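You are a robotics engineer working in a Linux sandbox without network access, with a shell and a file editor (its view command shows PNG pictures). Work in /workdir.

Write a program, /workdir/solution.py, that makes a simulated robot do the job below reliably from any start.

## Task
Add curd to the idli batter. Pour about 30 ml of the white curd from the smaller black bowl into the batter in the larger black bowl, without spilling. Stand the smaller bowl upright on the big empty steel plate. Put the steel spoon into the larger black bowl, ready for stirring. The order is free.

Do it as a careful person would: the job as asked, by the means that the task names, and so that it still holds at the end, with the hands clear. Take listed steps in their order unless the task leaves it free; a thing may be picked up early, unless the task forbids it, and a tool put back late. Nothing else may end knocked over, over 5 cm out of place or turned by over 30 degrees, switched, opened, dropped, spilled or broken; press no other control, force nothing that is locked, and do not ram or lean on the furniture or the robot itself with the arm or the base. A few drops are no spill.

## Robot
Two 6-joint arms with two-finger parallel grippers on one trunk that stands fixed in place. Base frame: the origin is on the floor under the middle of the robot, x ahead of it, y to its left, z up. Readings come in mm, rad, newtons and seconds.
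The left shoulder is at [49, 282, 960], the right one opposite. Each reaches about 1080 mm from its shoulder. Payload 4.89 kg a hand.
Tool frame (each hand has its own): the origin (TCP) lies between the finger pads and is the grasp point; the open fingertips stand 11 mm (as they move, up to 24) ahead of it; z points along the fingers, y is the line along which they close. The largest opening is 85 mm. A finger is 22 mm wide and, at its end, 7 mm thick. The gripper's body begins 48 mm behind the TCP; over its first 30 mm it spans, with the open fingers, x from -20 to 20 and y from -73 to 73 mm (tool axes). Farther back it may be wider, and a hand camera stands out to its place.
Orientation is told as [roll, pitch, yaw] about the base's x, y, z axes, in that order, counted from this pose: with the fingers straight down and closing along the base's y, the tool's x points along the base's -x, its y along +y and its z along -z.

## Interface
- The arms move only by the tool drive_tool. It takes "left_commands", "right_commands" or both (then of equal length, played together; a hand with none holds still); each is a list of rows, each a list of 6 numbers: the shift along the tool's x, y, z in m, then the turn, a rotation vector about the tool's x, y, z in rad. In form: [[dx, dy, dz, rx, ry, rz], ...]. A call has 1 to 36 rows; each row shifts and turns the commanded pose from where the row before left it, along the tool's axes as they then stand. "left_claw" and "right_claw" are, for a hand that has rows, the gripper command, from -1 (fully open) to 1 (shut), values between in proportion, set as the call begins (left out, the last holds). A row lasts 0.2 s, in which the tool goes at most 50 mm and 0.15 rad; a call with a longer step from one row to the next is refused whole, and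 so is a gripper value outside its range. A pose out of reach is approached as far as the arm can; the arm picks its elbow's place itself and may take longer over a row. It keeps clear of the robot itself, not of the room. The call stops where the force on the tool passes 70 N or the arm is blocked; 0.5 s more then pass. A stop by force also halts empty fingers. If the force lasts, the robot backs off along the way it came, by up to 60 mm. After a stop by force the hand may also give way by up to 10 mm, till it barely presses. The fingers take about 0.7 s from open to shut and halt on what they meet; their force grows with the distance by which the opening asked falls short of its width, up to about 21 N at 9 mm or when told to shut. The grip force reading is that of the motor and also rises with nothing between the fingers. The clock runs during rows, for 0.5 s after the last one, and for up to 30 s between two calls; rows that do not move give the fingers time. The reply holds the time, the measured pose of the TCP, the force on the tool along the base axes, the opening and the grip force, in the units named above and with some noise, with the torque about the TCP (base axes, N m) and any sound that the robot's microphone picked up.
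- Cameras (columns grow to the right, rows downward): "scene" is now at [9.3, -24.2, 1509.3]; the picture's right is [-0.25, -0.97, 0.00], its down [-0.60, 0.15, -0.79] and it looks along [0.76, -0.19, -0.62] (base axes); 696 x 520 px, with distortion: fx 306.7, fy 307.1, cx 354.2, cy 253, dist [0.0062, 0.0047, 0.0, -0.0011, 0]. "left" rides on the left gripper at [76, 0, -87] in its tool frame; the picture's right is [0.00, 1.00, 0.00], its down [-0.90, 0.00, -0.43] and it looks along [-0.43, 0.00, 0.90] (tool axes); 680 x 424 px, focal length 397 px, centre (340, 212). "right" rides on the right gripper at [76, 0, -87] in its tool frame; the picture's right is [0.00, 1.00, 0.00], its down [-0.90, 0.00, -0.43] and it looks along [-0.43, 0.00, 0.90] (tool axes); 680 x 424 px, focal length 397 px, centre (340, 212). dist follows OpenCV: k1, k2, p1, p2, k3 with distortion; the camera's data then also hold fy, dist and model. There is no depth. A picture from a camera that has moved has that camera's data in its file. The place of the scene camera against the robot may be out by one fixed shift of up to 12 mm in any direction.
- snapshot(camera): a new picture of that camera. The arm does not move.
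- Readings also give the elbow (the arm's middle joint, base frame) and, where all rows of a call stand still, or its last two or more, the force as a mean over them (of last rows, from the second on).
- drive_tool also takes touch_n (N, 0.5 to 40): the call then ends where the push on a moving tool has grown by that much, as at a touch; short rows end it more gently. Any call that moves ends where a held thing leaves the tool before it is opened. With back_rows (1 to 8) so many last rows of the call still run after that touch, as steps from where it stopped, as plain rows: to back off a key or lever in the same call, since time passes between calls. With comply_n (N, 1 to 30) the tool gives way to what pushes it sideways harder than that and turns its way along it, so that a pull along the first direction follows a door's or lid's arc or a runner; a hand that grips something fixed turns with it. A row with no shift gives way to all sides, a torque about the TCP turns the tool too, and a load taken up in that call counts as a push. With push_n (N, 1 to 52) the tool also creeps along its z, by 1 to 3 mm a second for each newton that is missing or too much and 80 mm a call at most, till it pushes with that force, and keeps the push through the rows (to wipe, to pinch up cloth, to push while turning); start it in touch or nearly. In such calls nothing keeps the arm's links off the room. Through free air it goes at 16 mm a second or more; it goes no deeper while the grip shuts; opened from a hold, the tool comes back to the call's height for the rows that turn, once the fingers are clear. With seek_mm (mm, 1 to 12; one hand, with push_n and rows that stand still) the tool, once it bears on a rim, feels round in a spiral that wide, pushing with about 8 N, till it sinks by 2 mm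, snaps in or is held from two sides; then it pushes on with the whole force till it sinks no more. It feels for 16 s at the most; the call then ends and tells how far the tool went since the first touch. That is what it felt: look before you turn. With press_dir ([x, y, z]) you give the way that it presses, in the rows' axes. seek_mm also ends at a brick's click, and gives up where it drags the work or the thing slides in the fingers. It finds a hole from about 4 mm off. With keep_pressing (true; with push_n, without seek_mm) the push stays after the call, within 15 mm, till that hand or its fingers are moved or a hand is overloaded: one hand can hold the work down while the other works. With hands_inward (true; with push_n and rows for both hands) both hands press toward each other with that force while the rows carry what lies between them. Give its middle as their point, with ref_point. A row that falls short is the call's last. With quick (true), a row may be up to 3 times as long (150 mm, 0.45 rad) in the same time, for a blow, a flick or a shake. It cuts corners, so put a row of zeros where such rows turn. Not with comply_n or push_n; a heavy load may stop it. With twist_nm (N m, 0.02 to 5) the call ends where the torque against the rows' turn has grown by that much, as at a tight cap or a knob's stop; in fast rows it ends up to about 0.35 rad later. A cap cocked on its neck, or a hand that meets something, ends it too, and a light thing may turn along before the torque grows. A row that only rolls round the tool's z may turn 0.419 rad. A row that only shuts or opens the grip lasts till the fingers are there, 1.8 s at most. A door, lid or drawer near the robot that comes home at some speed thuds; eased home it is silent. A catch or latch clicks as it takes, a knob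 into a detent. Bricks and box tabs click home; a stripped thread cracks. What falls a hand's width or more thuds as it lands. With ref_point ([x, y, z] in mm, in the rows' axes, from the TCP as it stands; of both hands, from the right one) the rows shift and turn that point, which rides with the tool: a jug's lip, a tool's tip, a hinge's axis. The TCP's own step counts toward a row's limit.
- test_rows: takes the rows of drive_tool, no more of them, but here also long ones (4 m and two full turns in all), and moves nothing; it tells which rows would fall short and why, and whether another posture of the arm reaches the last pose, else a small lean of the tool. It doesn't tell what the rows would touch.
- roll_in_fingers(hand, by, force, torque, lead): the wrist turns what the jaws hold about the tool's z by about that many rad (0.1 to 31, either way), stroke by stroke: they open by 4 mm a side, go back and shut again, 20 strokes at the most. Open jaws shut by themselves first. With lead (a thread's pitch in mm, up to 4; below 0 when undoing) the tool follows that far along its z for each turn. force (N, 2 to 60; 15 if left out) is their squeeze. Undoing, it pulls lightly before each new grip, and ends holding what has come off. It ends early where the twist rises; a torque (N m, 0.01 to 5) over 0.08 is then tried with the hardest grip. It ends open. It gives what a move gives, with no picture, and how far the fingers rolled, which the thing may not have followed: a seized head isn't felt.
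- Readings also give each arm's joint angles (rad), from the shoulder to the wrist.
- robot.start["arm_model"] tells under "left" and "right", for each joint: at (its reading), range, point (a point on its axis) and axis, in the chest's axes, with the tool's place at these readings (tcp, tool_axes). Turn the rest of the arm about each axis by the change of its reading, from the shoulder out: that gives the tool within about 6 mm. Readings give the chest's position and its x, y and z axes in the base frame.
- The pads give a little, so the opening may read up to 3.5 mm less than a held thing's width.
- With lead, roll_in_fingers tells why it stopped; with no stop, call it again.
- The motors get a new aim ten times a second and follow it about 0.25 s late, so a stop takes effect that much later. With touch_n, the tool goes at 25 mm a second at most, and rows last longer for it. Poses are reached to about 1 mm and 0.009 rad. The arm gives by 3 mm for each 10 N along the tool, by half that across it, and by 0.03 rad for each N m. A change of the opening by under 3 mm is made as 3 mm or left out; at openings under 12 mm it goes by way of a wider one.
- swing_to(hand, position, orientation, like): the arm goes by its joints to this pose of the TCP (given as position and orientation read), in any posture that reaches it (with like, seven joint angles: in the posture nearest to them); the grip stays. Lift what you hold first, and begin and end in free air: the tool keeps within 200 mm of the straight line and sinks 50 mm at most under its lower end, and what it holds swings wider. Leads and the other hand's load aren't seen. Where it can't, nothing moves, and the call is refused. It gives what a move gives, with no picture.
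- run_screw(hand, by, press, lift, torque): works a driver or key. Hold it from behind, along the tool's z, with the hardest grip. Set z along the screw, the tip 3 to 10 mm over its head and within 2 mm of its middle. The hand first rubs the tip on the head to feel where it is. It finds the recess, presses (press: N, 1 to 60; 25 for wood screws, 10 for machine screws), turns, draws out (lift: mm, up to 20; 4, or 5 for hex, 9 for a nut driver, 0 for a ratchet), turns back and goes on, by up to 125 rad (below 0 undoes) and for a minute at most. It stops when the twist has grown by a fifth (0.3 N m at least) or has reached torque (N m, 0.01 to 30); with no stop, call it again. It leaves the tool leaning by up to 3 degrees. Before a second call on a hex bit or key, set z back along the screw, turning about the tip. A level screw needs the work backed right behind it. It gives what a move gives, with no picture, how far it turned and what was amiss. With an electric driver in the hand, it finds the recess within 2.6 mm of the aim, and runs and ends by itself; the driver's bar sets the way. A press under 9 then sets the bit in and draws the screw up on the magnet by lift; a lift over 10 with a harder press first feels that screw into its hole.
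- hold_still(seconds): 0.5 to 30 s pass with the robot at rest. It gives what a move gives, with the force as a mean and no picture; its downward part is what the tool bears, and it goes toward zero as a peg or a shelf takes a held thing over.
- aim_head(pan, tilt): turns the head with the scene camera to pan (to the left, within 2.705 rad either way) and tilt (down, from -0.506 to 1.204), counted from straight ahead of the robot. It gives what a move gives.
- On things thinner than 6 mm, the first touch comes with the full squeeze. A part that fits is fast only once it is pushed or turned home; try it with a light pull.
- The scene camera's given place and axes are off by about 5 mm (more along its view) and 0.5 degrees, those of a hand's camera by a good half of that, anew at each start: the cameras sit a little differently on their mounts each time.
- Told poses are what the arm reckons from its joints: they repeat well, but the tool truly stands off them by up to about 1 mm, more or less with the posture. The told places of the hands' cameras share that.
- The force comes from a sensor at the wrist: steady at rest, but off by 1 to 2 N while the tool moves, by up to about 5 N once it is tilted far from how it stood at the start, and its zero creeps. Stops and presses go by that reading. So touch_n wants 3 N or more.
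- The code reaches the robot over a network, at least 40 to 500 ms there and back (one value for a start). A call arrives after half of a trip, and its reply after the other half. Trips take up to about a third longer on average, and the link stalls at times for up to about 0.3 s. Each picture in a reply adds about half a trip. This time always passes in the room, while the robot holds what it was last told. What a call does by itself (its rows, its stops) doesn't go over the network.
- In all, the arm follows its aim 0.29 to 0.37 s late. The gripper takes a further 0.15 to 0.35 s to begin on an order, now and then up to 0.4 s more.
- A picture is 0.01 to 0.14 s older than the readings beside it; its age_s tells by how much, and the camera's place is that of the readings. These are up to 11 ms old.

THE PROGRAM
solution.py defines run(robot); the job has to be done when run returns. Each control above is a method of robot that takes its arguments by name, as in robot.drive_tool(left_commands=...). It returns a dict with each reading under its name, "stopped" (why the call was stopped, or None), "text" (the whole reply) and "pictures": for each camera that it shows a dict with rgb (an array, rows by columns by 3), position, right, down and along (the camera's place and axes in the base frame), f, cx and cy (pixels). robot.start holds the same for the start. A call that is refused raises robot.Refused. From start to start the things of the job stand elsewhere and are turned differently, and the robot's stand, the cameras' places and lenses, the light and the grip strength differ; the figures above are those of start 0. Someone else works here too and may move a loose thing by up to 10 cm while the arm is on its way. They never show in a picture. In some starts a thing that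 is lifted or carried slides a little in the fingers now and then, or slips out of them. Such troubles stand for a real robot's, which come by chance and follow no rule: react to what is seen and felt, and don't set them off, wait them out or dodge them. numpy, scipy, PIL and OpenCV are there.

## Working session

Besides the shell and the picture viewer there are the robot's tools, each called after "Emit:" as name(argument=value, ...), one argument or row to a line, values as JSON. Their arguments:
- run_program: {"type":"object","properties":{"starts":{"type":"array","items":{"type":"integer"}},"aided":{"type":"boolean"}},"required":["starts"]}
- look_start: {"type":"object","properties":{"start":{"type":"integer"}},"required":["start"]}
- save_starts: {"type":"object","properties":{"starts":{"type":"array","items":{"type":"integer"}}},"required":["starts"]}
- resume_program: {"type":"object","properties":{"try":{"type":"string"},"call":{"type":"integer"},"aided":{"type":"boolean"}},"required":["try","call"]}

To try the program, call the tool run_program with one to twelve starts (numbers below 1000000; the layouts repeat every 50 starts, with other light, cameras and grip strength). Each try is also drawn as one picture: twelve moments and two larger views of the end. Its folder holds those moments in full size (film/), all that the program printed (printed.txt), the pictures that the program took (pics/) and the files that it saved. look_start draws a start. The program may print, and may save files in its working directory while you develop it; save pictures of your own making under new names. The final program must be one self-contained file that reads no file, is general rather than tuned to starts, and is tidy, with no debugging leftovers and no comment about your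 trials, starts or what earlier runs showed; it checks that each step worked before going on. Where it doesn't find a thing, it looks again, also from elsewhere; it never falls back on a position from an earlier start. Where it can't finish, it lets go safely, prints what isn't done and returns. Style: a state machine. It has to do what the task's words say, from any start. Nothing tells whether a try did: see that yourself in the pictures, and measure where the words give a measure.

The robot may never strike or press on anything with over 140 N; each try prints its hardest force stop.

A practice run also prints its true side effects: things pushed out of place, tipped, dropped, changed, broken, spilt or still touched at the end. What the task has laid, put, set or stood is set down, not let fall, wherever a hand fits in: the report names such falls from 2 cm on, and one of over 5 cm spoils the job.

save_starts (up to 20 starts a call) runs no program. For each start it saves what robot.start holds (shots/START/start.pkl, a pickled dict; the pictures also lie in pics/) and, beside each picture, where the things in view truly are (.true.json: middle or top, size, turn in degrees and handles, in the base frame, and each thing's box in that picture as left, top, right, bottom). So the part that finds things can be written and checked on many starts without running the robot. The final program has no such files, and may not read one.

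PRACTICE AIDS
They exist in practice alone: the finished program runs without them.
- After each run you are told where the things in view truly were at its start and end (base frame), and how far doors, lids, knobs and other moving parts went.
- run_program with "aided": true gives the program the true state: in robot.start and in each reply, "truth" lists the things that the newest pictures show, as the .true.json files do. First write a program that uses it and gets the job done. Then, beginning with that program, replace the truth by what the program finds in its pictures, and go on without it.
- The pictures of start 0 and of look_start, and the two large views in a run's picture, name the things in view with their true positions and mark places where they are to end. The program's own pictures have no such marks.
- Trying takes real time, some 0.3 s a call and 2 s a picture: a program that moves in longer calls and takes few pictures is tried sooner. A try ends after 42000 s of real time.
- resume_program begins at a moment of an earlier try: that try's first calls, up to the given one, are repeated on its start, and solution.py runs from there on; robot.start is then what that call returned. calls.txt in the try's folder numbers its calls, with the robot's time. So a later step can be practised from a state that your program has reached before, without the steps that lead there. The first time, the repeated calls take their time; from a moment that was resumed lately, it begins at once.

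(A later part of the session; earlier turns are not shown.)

```bash
cd /workdir && cat dev/p3_job.py
```

```text
# ---------------------------------------------------------------- poses for the job

def wall_pinch(side, hand, depth):
    """The tool in the small bowl's frame, with the fingertips this deep along one of its four
    walls; hand (1 or -1) tells on which side of the fingers the camera is."""
    out = heading(side * np.pi / 2)
    lean = np.arctan(SMALL.slope)
    z = -np.sin(lean) * out - np.cos(lean) * UP
    y = hand * (np.cos(lean) * out - np.sin(lean) * UP)
    top = out * SMALL.rim + UP * SMALL.rim_height - z * WALL / 2
    return Pose(top + z * (depth - TIP), np.stack([np.cross(y, z), y, z], 1))


def pouring_corner(side, hand):
    """The bearing, in the small bowl's frame, of the corner across from the fingers that the camera overlooks."""
    return bearing(wall_pinch(side, hand, 0).R[:, 0] - heading(side * np.pi / 2))


def lip_of(corner):
    return heading(corner) * SMALL.rim / plan_radius(heading(corner)) + UP * SMALL.rim_height


def tilted_bowl(over, corner, way, tilt):
    """The small bowl, tilted toward the bearing way, with its corner over the middle of the large
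    bowl and its body just clear of that bowl's rim."""
    R = turn(heading(way + np.pi / 2) * tilt) @ turn(UP * (way - corner))
    place = over - R @ lip_of(corner)
    place[2] = over[2] + LARGE.rim_height + POUR_GAP - (SMALL.body() @ R.T)[:, 2].min()
    return Pose(place, R)


def dry_depth(surface, side):
    """How deep the fingertips can reach along a wall of the small bowl without touching the curd."""
    out, along = heading(side * np.pi / 2), heading((side + 1) * np.pi / 2)
    height = surface.middle
    for _ in range(3):
        height = surface.height(out * SMALL.inside(height) + np.outer((-11, 11), along)).max()
    return (SMALL.rim_height + WALL / 2 - height) * np.hypot(1, SMALL.slope)


def tilt_that_keeps(millilitres, runny):
    tilts, kept = (RUNNY_KEEPS if runny else THICK_KEEPS)[::-1].T
    return min(np.interp(millilitres, kept, tilts) * DEG, STEEPEST)


def handle_pinch(hand, place):
    """The tool in the spoon's frame, fingertips on the board; with hand 1 the camera is over the spoon's head."""
    return Pose(np.array([place, 0.0, TIP]), np.diag([hand, -hand, -1.0]))


def spoon_in_bowl(bowl, way):
    """The spoon with its head at the bottom of the large bowl and its handle just over the rim at the bearing way."""
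    rim = LARGE.rim / plan_radius(heading(way - bowl.yaw))
    slant = np.arctan2(LARGE.rim_height + WALL / 2 + SPOON_OVER_RIM - SPOON_TIP_HEIGHT, rim + SPOON_PAST_MIDDLE)
    R = turn(UP * (way + np.pi)) @ turn([0, slant, 0])
    tip = bowl.pose.p - heading(way) * SPOON_PAST_MIDDLE + UP * SPOON_TIP_HEIGHT
    return Pose(tip - R @ [SPOON_OUTLINE[-1, 0], 0, SPOON_HEIGHT], R)


CAMERA_BOX = np.array(list(itertools.product((60, 98), (-25, 25), (-70, -110))), float)


def hand_points(opening):
    """Points on the fingers, the gripper's body and the camera, in the tool frame."""
    fingers = finger_parts(opening)
    between = [(part[:-2] + part[2:]) / 2 for part in fingers]
    body = [(42 * x, 42 * y, z) for x, y in CIRCLE[::15] for z in (-80, -140)]
    return np.concatenate([*fingers, *between, body, CAMERA_BOX])


def room_around(bowl, points):
    """How far the points keep from a standing bowl."""
    local = bowl.pose.inverse()(points)
    return np.maximum(plan_radius(local) - bowl.shape.rim, local[:, 2] - bowl.shape.rim_height).min() - WALL / 2


# ---------------------------------------------------------------- the job

class Job:
    """The state machine. Each state is a method that returns the next state."""

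    def __init__(self, robot):
        self.robot = robot
        self.arm = Arm(robot, "left")
        self.eye = Eye(robot, self.arm)
        self.arm.lowest_wrist = BOARD_GUESS + CLEAR_WRIST
        self.large = self.small = self.plate = self.spoon = None    # where each was last seen
        self.held = None            # the held thing's pose in the tool frame
        self.pinch = None           # side and hand of the grip on the small bowl, while it is held
        self.homes = []             # where the held thing may be set down for the time being
        self.curd = None            # ml in the small bowl at first
        self.surface = None         # of the curd, when the small bowl last stood
        self.stirred = False        # whether the curd has lost its level, by a tilt or a fall
        self.thick = False          # whether a pour has shown that the curd hardly runs
        self.pour_aims = list(POUR_AIMS)
        self.way = None             # bearing of the pour
        self.handle_way = None      # bearing at which the spoon's handle was last to be laid
        self.open_tasks, self.failed = [POUR, STAND, MEASURE, LAY], []
        self.visits = Counter()

    def run(self):
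        state = self.park
        while state:
            self.visits[state.__name__] += 1
            log(f"[{self.arm.time:.0f}]", state.__name__)
            if self.visits[state.__name__] > MOST_VISITS and state != self.next_task:
                state = self.give_up
            try:
                state = state()
            except (Trouble, self.robot.Refused) as trouble:
                print(f"{state.__name__}: {trouble}")
                state = None if state == self.finish else self.recover
        for task in self.failed + self.open_tasks:
            print(f"Not done: {task}.")

    # ---- between the tasks

    def park(self):
        Arm(self.robot, "right").move([Pose(np.array(PARKING), FINGERS_DOWN)])
        return self.next_task

    def next_task(self):
        if STAND in self.open_tasks and self.plate is None:
            return self.find_plate
        if not self.open_tasks:
            return self.finish
        first_states = {POUR: self.find_batter, STAND: self.find_curd, MEASURE: self.check_pour, LAY: self.check_spoon}
        return first_states[self.open_tasks[0]]

    def recover(self):
        """Gets clear after a trouble, and goes on from what the hand still holds."""
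        if self.held is not None:
            if self.holding():
                return self.put_back
            self.stirred = self.stirred or self.pinch is not None
            self.note_release(self.on_board((self.arm.tool @ self.held).p))
        self.rise(CLEAR_HAND)
        return self.next_task

    def put_back(self):
        """Sets the held thing down where it was taken from. If that has failed, it tries the next
        place, and at last straight below."""
        home = self.homes.pop(0) if self.homes else None
        if self.pinch:
            self.level_bowl()
        if home:
            self.set_down(home)
        else:
            here = (self.arm.tool @ self.held).p
            self.arm.feel(self.arm.tool.shifted(UP * (self.eye.board - 8 - here[2])), 3)
            self.let_go(self.on_board(here))
        return self.next_task

    def give_up(self):
        """Leaves the present task undone."""
        if not self.open_tasks:
            return None
        self.close(self.open_tasks[0], done=False)
        return self.recover

    def finish(self):
        """Takes the hand back up to where it began."""
        self.arm.travel(self.arm.rest_tool, self.eye.board + CLEAR_HAND)
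        return None

    def close(self, task, done=True):
        self.open_tasks.remove(task)
        self.visits.clear()
        if not done:
            self.failed.append(task)

    # ---- moving and holding

    def rise(self, height):
        lift = self.eye.board + height - self.arm.tool.p[2]
        if lift > 1:
            self.arm.move([self.arm.tool.shifted(UP * lift)], step=25)

    def holding(self):
        return self.arm.opening > (1.5 if self.pinch else 6.5)

    def check_hold(self):
        if not self.holding():
            raise Trouble("the held thing has left the fingers")

    def carry(self, pose):
        """Takes the held thing to a pose, high enough to pass over all that stands on the board."""
        height, angle = (CARRY, 0.09) if self.pinch else (SPOON_CARRY, 0.14)
        self.arm.travel(pose @ self.held.inverse(), self.eye.board + height, self.held, step=25, angle=angle)
        self.check_hold()

    def set_down(self, pose):
        """Lowers the held thing till it is borne, near the given pose, and lets go of it."""
        self.carry(pose.shifted(UP * CARRY))
        tool = pose @ self.held.inverse()
        touched = self.arm.feel(tool.shifted(UP * 14), 5) or self.arm.feel(tool.shifted(-UP * 8), 1.5, 3.5)
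        self.check_hold()
        log("set down", touched, self.arm.tool.p - tool.p, self.arm.force)
        if not touched or self.arm.tool.p[2] > tool.p[2] + 16:
            raise Trouble("the held thing found no proper ground")
        self.let_go(pose.p)

    def let_go(self, place):
        gap, away = (WALL_GAP, None) if self.pinch else (HANDLE_GAP, UP)
        self.arm.grip(gap)
        self.note_release(place)
        self.back_off(away)

    def back_off(self, away=None):
        away = -self.arm.tool.R[:, 2] if away is None else away
        self.arm.move([self.arm.tool.shifted(away * BACK_OFF)], step=12)

    def note_release(self, place):
        """Notes that the held thing is out of the hand, and where it should be now."""
        pose = upright(place, bearing((self.arm.tool @ self.held).R[:, 0]))
        if self.pinch:
            self.small = Bowl(SMALL, pose, None if self.stirred else self.small.level)
        else:
            self.spoon = pose
        self.held = self.pinch = None
        self.eye.forget_stands()

    def leftward(self, tools, opening):
        """A cost for how far the low parts of the hand swing out to the left, where tall utensils stand."""
        points = np.concatenate([tool(hand_points(opening)) for tool in tools])
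        low = points[points[:, 2] < self.eye.board + 175]
        known = max(bowl.pose.p[1] for bowl in (self.small, self.large) if bowl)
        return max(0.0, low[:, 1].max(initial=-np.inf) - known - 60) / 40

    # ---- finding things

    def on_board(self, point):
        return np.array([point[0], point[1], self.eye.board])

    def search(self, find, places):
        """Looks over the board from one place after another until find(view, middle) gives something."""
        for place, yaw in [(place, -0.2) for place in places] + [(place, 1.0) for place in WHOLE_BOARD]:
            view = self.eye.look_at(self.on_board(place), 400, yaw, None if self.held else 85)
            found = view and find(view, self.on_board(place))
            if found is not None:
                return found
        return None

    def locate_bowl(self, shape, last, yaw):
        """Finds a bowl and measures it from close by; gives it with that view, or None twice."""
        def find(view, around, reach=330):
            bowl = find_bowl(view, shape, around, reach) if shape == LARGE or not self.stirred else None
            if bowl:
                return self.eye.learn(view, bowl)
            return find_bowl(view, shape, around, reach, even=False) if shape == SMALL and self.curd else None

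        for _ in range(3):
            last = last or self.search(find, [FAR_BOARD, NEAR_BOARD])
            if last is None:
                break
            view = self.eye.look_at(last.pose.p + UP * 30, 215, yaw, None if self.held else 85)
            bowl = view and find(view, last.pose.p, 130)
            if bowl and apart(bowl.pose.p, last.pose.p) < 30:
                return bowl, view
            last = bowl
        return None, None

    def locate_batter(self, yaw):
        self.large, _ = self.locate_bowl(LARGE, self.large, yaw)
        return self.large is not None

    def locate_curd(self):
        """Finds the small bowl and measures how the curd lies in it."""
        for yaw in (1.4, -0.4):
            self.small, view = self.locate_bowl(SMALL, self.small, yaw)
            if self.small is None:
                return False
            level = self.small.level
            self.surface = Surface(level, np.zeros(2)) if level else curd_surface(view, self.small)
            if self.surface:
                return True
        return False

    def find_plate(self):
        self.plate = self.search(lambda view, around: find_plate(view, around, 220), [PLATE_SIDE])
        if self.plate is None:
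            self.close(STAND, done=False)
        return self.next_task

    def find_batter(self):
        """Finds the large bowl, and looks at it from the side too, which tells the board's height."""
        if not self.locate_batter(-1.2):
            return self.give_up
        view = self.eye.look_at(self.large.pose.p + UP * 30, 240, 0.2, slanted=True)
        seen = view and confirm_bowl(view, self.large, 6.0)
        if seen and stands_out(seen):
            self.large = self.eye.learn(view, seen)
        return self.find_curd

    def find_curd(self):
        if not self.locate_curd():
            return self.give_up
        self.curd = self.curd or self.surface.millilitres
        log("curd", self.curd, self.surface.millilitres, self.surface.slant / DEG)
        return self.grip_bowl

    # ---- gripping the small bowl

    def best_way(self, lifted, held, corner):
        """The cost and bearing of the easiest way to pour over a corner, from the tool's pose with the bowl lifted."""
        now = bearing((lifted @ held).R @ heading(corner))
        costs = []
        for way in now + np.arange(-120, 121, 20) * DEG:
            tools = [tilted_bowl(self.large.pose.p, corner, way, tilt) @ held.inverse()
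                     for tilt in np.linspace(0, STEEPEST, 5)]
            strain = self.arm.strain([lifted.toward(tools[0], part) for part in (0, 0.25, 0.5, 0.75)] + tools)
            costs.append((strain + self.leftward(tools, 0) + 0.2 * (way - now) ** 2, way))
        return min(costs)

    def plan_pinch(self):
        """The side, hand and depth that suit the grip and the pour best. Curd that is heaped
        against one corner is gripped from across it and poured over it."""
        plans = [(np.inf, 0, 0, 0.0)]
        for side, hand in itertools.product(range(4), (1, -1)):
            dry = dry_depth(self.surface, side)
            depth = float(np.clip(dry, *GRIP_DEPTHS))
            pinch = wall_pinch(side, hand, depth)
            tool = self.small.pose @ pinch
            back = tool.shifted(-tool.R[:, 2] * BACK_OFF)
            cost = self.arm.strain([back.shifted(UP * 60), back, tool, tool.shifted(UP * CARRY)])
            room = room_around(self.large, tool(hand_points(WALL_GAP))) if self.large else np.inf
            if cost == np.inf or room < 0:
                continue
            out = self.small.yaw + side * np.pi / 2
            cost += self.leftward([tool], WALL_GAP) + 3 * max(0.0, -np.sin(out) - 0.5)
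            cost += 0.1 * (GRIP_DEPTHS[1] - depth) + max(0.0, depth - dry) + max(0.0, 5 - room)
            if POUR in self.open_tasks:
                corner = pouring_corner(side, hand)
                cost += 12 * max(0.0, self.surface.slant - 0.2) * abs(wrap(corner - bearing(self.surface.rise)))
                cost += self.best_way(tool.shifted(UP * CARRY), pinch.inverse(), corner)[0]
            plans.append((cost, side, hand, depth))
        log("pinches", [(round(float(c), 1), s, h, round(d, 1)) for c, s, h, d in sorted(plans)[:3]])
        if min(plans)[0] == np.inf:
            raise Trouble("no grip on the small bowl is within reach")
        return min(plans)[1:]

    def grip_bowl(self):
        side, hand, depth = self.plan_pinch()
        pinch = wall_pinch(side, hand, depth)
        tool = self.small.pose @ pinch
        self.arm.travel(tool.shifted(-tool.R[:, 2] * BACK_OFF), self.eye.board + CLEAR_HAND, opening=WALL_GAP)
        view = self.eye.look()
        seen = confirm_bowl(view, self.small, 6.0 if self.small.level else 1.0)
        if seen is None:
            raise Trouble("the small bowl is not where it was")
        self.small = self.eye.learn(view, seen) if seen.level and stands_out(seen) else seen
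        tool = self.small.pose @ pinch
        self.arm.move([tool.shifted(-tool.R[:, 2] * 25)], step=15)
        blocked = self.arm.feel(tool, 4) and np.linalg.norm(self.arm.tool.p - tool.p) > 3
        if blocked or confirm_bowl(self.eye.look(), self.small) is None:
            self.back_off()
            raise Trouble("the small bowl's wall is not between the fingers")
        self.arm.grip(0)
        if not 1.5 < self.arm.opening < 7:
            self.arm.grip(WALL_GAP)
            self.back_off()
            raise Trouble("the fingers did not get the small bowl's wall")
        self.pinch, self.held = (side, hand), self.arm.tool.inverse() @ self.small.pose
        self.homes = [self.small.pose]
        if self.plate is not None:
            self.homes.append(upright(self.on_board(self.plate), self.small.yaw))
        return self.lift_bowl

    def lift_bowl(self):
        for lift, step in ((10, 5), (CARRY - 10, 25)):
            self.arm.move([self.arm.tool.shifted(UP * lift)], step=step)
            self.watch_bowl()
            self.check_depth(SAFE_DEPTH)
        return self.aim if POUR in self.open_tasks else self.stand_bowl

    def watch_bowl(self):
        """Takes a picture, follows in it how the small bowl sits in the fingers, and gives it."""
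        self.check_hold()
        view = self.eye.look()
        if self.stirred:
            rim = PLAN * SMALL.rim + UP * SMALL.rim_height
            wet = np.linalg.norm(rim - lip_of(pouring_corner(*self.pinch)), axis=1) < 24
            held = follow_held_bowl(view.without((view.tool @ self.held)(rim[wet]), 14), self.held, None)
        else:
            held = follow_held_bowl(view, self.held, self.small.level)
        if held is None:
            raise Trouble("the small bowl is not seen in the fingers as it was")
        self.held = held
        log("held depth", self.depth(), turn_vector(self.held.R @ wall_pinch(*self.pinch, 0).R) / DEG)
        return view

    def past_bowl(self, view):
        return view.without((view.tool @ self.held)(SMALL.body()), 8)

    def depth(self):
        """How far the fingertips reach down the small bowl's wall."""
        return TIP + WALL / 2 - self.held(lip_of(self.pinch[0] * np.pi / 2))[2]

    def check_depth(self, least):
        if self.depth() < least:
            raise Trouble("the small bowl has slid toward the fingertips")

    # ---- pouring

    def pouring_tool(self, tilt):
        return tilted_bowl(self.large.pose.p, pouring_corner(*self.pinch), self.way, tilt) @ self.held.inverse()

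    def present_tilt(self):
        return np.arccos((self.arm.tool @ self.held).R[2, 2].clip(-1, 1))

    def tilt_to(self, tilt, angle):
        now = self.present_tilt()
        tilts = np.linspace(now, tilt, 2 + int(abs(tilt - now) / (5 * DEG)))[1:]
        self.arm.move([self.pouring_tool(one) for one in tilts], step=12, angle=angle)

    def level_bowl(self):
        """Turns the small bowl upright over the large one and lets its lip drip off."""
        if self.present_tilt() > 15 * DEG:
            self.tilt_to(0.0, 0.08)
            self.arm.wait(2)

    def aim(self):
        """Brings the small bowl over the large one."""
        corner = pouring_corner(*self.pinch)
        cost, self.way = self.best_way(self.arm.tool, self.held, corner)
        log("way", self.way / DEG, cost)
        if cost == np.inf:
            raise Trouble("the pour is out of reach with this grip")
        self.carry(tilted_bowl(self.large.pose.p, corner, self.way, 0.0).shifted(UP * LOOK_LIFT))
        seen = confirm_bowl(self.past_bowl(self.watch_bowl()), self.large)
        self.check_depth(LEAST_DEPTH)
        if seen is None:
            return self.seek_batter
        self.large = replace(seen, pose=upright(self.on_board(seen.pose.p), seen.yaw))
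        return self.pour

    def seek_batter(self):
        """Finds the large bowl anew, with the small one in the hand."""
        print("The large bowl is not where it was.")
        here = self.arm.tool @ self.held
        for shift in ((0, 0, 90), (-70, 0, 90), (0, -70, 90)):
            legs = self.arm.route(here.shifted(np.array(shift)) @ self.held.inverse(), 0, self.held)
            if legs:
                self.arm.move(*legs, step=25)
                seen = find_bowl(self.past_bowl(self.watch_bowl()), LARGE, self.large.pose.p, 150)
                if seen:
                    self.large = replace(seen, pose=upright(self.on_board(seen.pose.p), seen.yaw))
                    return self.aim
        return self.put_back

    def pour(self):
        """Sees at a small tilt how runny the curd is. Then it tilts the small bowl in one smooth
        move to where it keeps all its curd but the amount wanted."""
        self.arm.move([self.pouring_tool(0.0)], step=15)
        self.stirred = True
        self.tilt_to(TEST_TILT, 0.06)
        view = self.watch_bowl()
        self.check_depth(LEAST_DEPTH)
        if confirm_bowl(self.past_bowl(view), self.large) is None:
            self.level_bowl()
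            return self.seek_batter
        bowl, corner = Bowl(SMALL, view.tool @ self.held), pouring_corner(*self.pinch)
        runny = not (self.thick or self.surface.heaped) and has_run(view, bowl, self.surface.middle, corner)
        tilt = tilt_that_keeps(self.curd - self.pour_aims[0], runny)
        self.tilt_to(tilt, max(0.015, (tilt - TEST_TILT) / 33))
        self.arm.wait(4.5)
        log(f"[{self.arm.time:.1f}] POUR tilt", tilt / DEG, "runny", runny, 0, peek(self))
        self.level_bowl()
        self.close(POUR)
        self.watch_bowl()
        self.check_depth(SAFE_DEPTH)
        return self.stand_bowl if STAND in self.open_tasks else self.put_back

    def check_pour(self):
        """Measures what the small bowl has kept, and has more poured if that is too much."""
        if not self.locate_curd():
            return self.give_up
        poured = self.curd - self.surface.millilitres - (BULGE if self.surface.heaped else 0.0)
        print(f"About {poured:.0f} ml of curd have been poured.")
        log("curd left", self.surface.millilitres, self.surface.slant / DEG)
        self.pour_aims.pop(0)
        self.thick = self.thick or poured < LEAST_AMOUNT / 2
        if poured < LEAST_AMOUNT and self.pour_aims and POUR not in self.failed:
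            self.open_tasks[:0] = [task for task in (POUR, STAND) if task not in self.failed]
        else:
            self.close(MEASURE, done=LEAST_AMOUNT <= poured <= MOST_AMOUNT)
        return self.next_task

    # ---- standing the small bowl on the plate

    def best_stand(self, place):
        """The small bowl's pose at a place, turned as suits the arm."""
        now = bearing((self.arm.tool @ self.held).R[:, 0])
        costs = []
        for yaw in now + np.arange(-150, 151, 30) * DEG:
            tools = [upright(place + UP * height, yaw) @ self.held.inverse() for height in (170, 0)]
            costs.append((self.arm.strain(tools) + 0.2 * abs(yaw - now), yaw))
        cost, yaw = min(costs)
        if cost == np.inf:
            raise Trouble("the plate is out of reach with this grip")
        return upright(place, yaw)

    def stand_bowl(self):
        stand = self.best_stand(self.on_board(self.plate))
        self.carry(stand.shifted(UP * CARRY))
        if find_plate(self.past_bowl(self.watch_bowl()), stand.p, 20, least_seen=0.2) is None:
            self.carry(stand.shifted(UP * 170))
            self.plate = find_plate(self.past_bowl(self.watch_bowl()), stand.p, 130)
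            if self.plate is None:
                raise Trouble("the plate is not where it was")
            if apart(self.plate, stand.p) > 20:
                return self.stand_bowl
        self.set_down(stand)
        return self.check_bowl

    def check_bowl(self):
        """Checks from above, and if need be from another side, that the small bowl stands on the plate."""
        for yaw in (0.8, -0.8):
            view = self.eye.look_at(self.small.pose.p + UP * 20, 330, yaw)
            bowl = view and confirm_bowl(view, self.small, 4.0)
            plate = find_plate(view, self.small.pose.p, 130) if view else None
            if bowl and plate is not None and apart(plate, bowl.pose.p) < 55:
                self.close(STAND)
                return self.next_task
        self.plate = None
        raise Trouble("the small bowl is not seen standing on the plate")

    # ---- the spoon

    def find_spoon(self):
        places = [NEAR_BOARD, FAR_BOARD] if self.spoon is None else [self.spoon.p, NEAR_BOARD]
        self.spoon = self.search(lambda view, around: find_spoon(view, around, 260), places)
        return self.grip_spoon if self.spoon else self.give_up

    def laying_poses(self, held, way):
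        """The spoon lying level just over the large bowl's rim, and then dipped in, turned about the fingertips."""
        rest = spoon_in_bowl(self.large, way)
        tips = held.inverse()(UP * TIP)
        over = upright(self.on_board(rest(tips)) + UP * SPOON_CARRY + heading(way) * tips[0], way + np.pi)
        return over, rest

    def best_rest(self, held):
        """The cost and bearing of the best place on the large bowl's rim for the handle. The robot's
        side is favoured, where the board is open."""
        costs = []
        for way in np.arange(90, 271, 10) * DEG:
            tools = [pose @ held.inverse() for pose in self.laying_poses(held, way)]
            tools.append(tools[1].shifted(UP * 80))
            low_camera = max(0.0, self.eye.board + 65 - tools[1](CAMERA_BOX)[:, 2].min()) / 15
            cost = self.arm.strain(tools) + self.leftward(tools, HANDLE_GAP) + low_camera + abs(way - np.pi)
            costs.append((cost, way))
        return min(costs)

    def plan_handle_pinch(self, place):
        plans = []
        for hand in (1, -1):
            pinch = handle_pinch(hand, place)
            tool = self.spoon @ pinch
            cost = self.arm.strain([tool.shifted(UP * 110), tool]) + self.leftward([tool], HANDLE_GAP)
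            plans.append((cost + self.best_rest(pinch.inverse())[0], hand))
        log("spoon plans", np.array(plans).ravel())
        if min(plans)[0] == np.inf:
            raise Trouble("no grip on the spoon is within reach")
        return handle_pinch(min(plans)[1], place)

    def grip_spoon(self):
        pinch = self.plan_handle_pinch(HANDLE_PLACES[(self.visits["grip_spoon"] - 1) // 2 % len(HANDLE_PLACES)])
        above = Pose(self.spoon.p + UP * 115, self.spoon.R @ pinch.R)
        self.arm.travel(above, self.eye.board + CLEAR_HAND, opening=85)
        seen = find_spoon(self.eye.look(), self.spoon.p, 110)
        if seen is None:
            raise Trouble("the spoon is not where it was")
        moved = apart(seen.p, self.spoon.p) > 20 or seen.R[:, 0] @ self.spoon.R[:, 0] < 0.95
        self.spoon = seen
        if moved:
            return self.grip_spoon
        tool = self.spoon @ pinch
        self.arm.move([tool.shifted(UP * 75)], opening=HANDLE_GAP)
        if self.arm.feel(tool.shifted(UP * 12), 5) and self.arm.tool.p[2] > tool.p[2] + 15:
            raise Trouble("the fingers met something on their way to the spoon")
        self.spoon = confirm_spoon(self.eye.look(), self.spoon, 0.35)
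        if self.spoon is None:
            raise Trouble("the spoon is not under the fingers")
        tool = self.spoon @ pinch
        self.arm.move([tool.shifted(UP * 10)])
        touched = self.arm.feel(tool.shifted(-UP * 9), 1.0)
        log("touch", touched, self.arm.tool.p - tool.p, self.arm.force)
        if not touched or self.arm.tool.p[2] > tool.p[2] + 7:
            raise Trouble("the fingertips did not come down on the board beside the handle")
        self.arm.grip(0)
        log("shut", self.arm.tool.p - tool.p, self.arm.force, self.arm.opening)
        if not 7 < self.arm.opening < 13:
            self.arm.grip(HANDLE_GAP)
            raise Trouble("the fingers did not get the spoon's handle")
        self.held, self.homes = pinch.inverse(), [self.spoon]
        self.arm.move([self.arm.tool.shifted(UP * 12)], step=6)
        self.check_hold()
        return self.lay_spoon

    def lay_spoon(self):
        cost, self.handle_way = self.best_rest(self.held)
        log("rest", self.handle_way / DEG, cost)
        if cost == np.inf:
            raise Trouble("the large bowl is out of reach with this grip")
        self.carry(self.laying_poses(self.held, self.handle_way)[0])
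        view = self.eye.look()
        spoon = (view.tool @ self.held)(list(itertools.product((-68, 68), (-15, 15), (0, 8))))
        seen = confirm_bowl(view.without(spoon, 3), self.large, least_found=12)
        if seen is None:
            return self.seek_batter_with_spoon
        self.large = replace(self.large, pose=upright(self.on_board(seen.pose.p), self.large.yaw))
        self.arm.move([spoon_in_bowl(self.large, self.handle_way) @ self.held.inverse()], step=6, angle=0.1)
        self.check_hold()
        log("laid", self.arm.force, self.arm.opening)
        self.let_go(self.spoon.p)
        return self.check_spoon

    def seek_batter_with_spoon(self):
        print("The large bowl is not where it was.")
        self.rise(CLEAR_HAND + 40)
        return self.lay_spoon if self.locate_batter(0.6) else self.give_up

    def check_spoon(self):
        """Checks from above, and if need be from another side, whether the spoon stands in the batter."""
        for yaw in (0.6, -0.6):
            self.large, view = self.locate_bowl(LARGE, self.large, yaw)
            if self.large is None:
                return self.give_up
            if self.handle_way is None:
                break
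            if spoon_dips(view, self.large, self.handle_way):
                self.close(LAY)
                return self.next_task
        return self.find_spoon


def run(robot):
    Job(robot).run()
```

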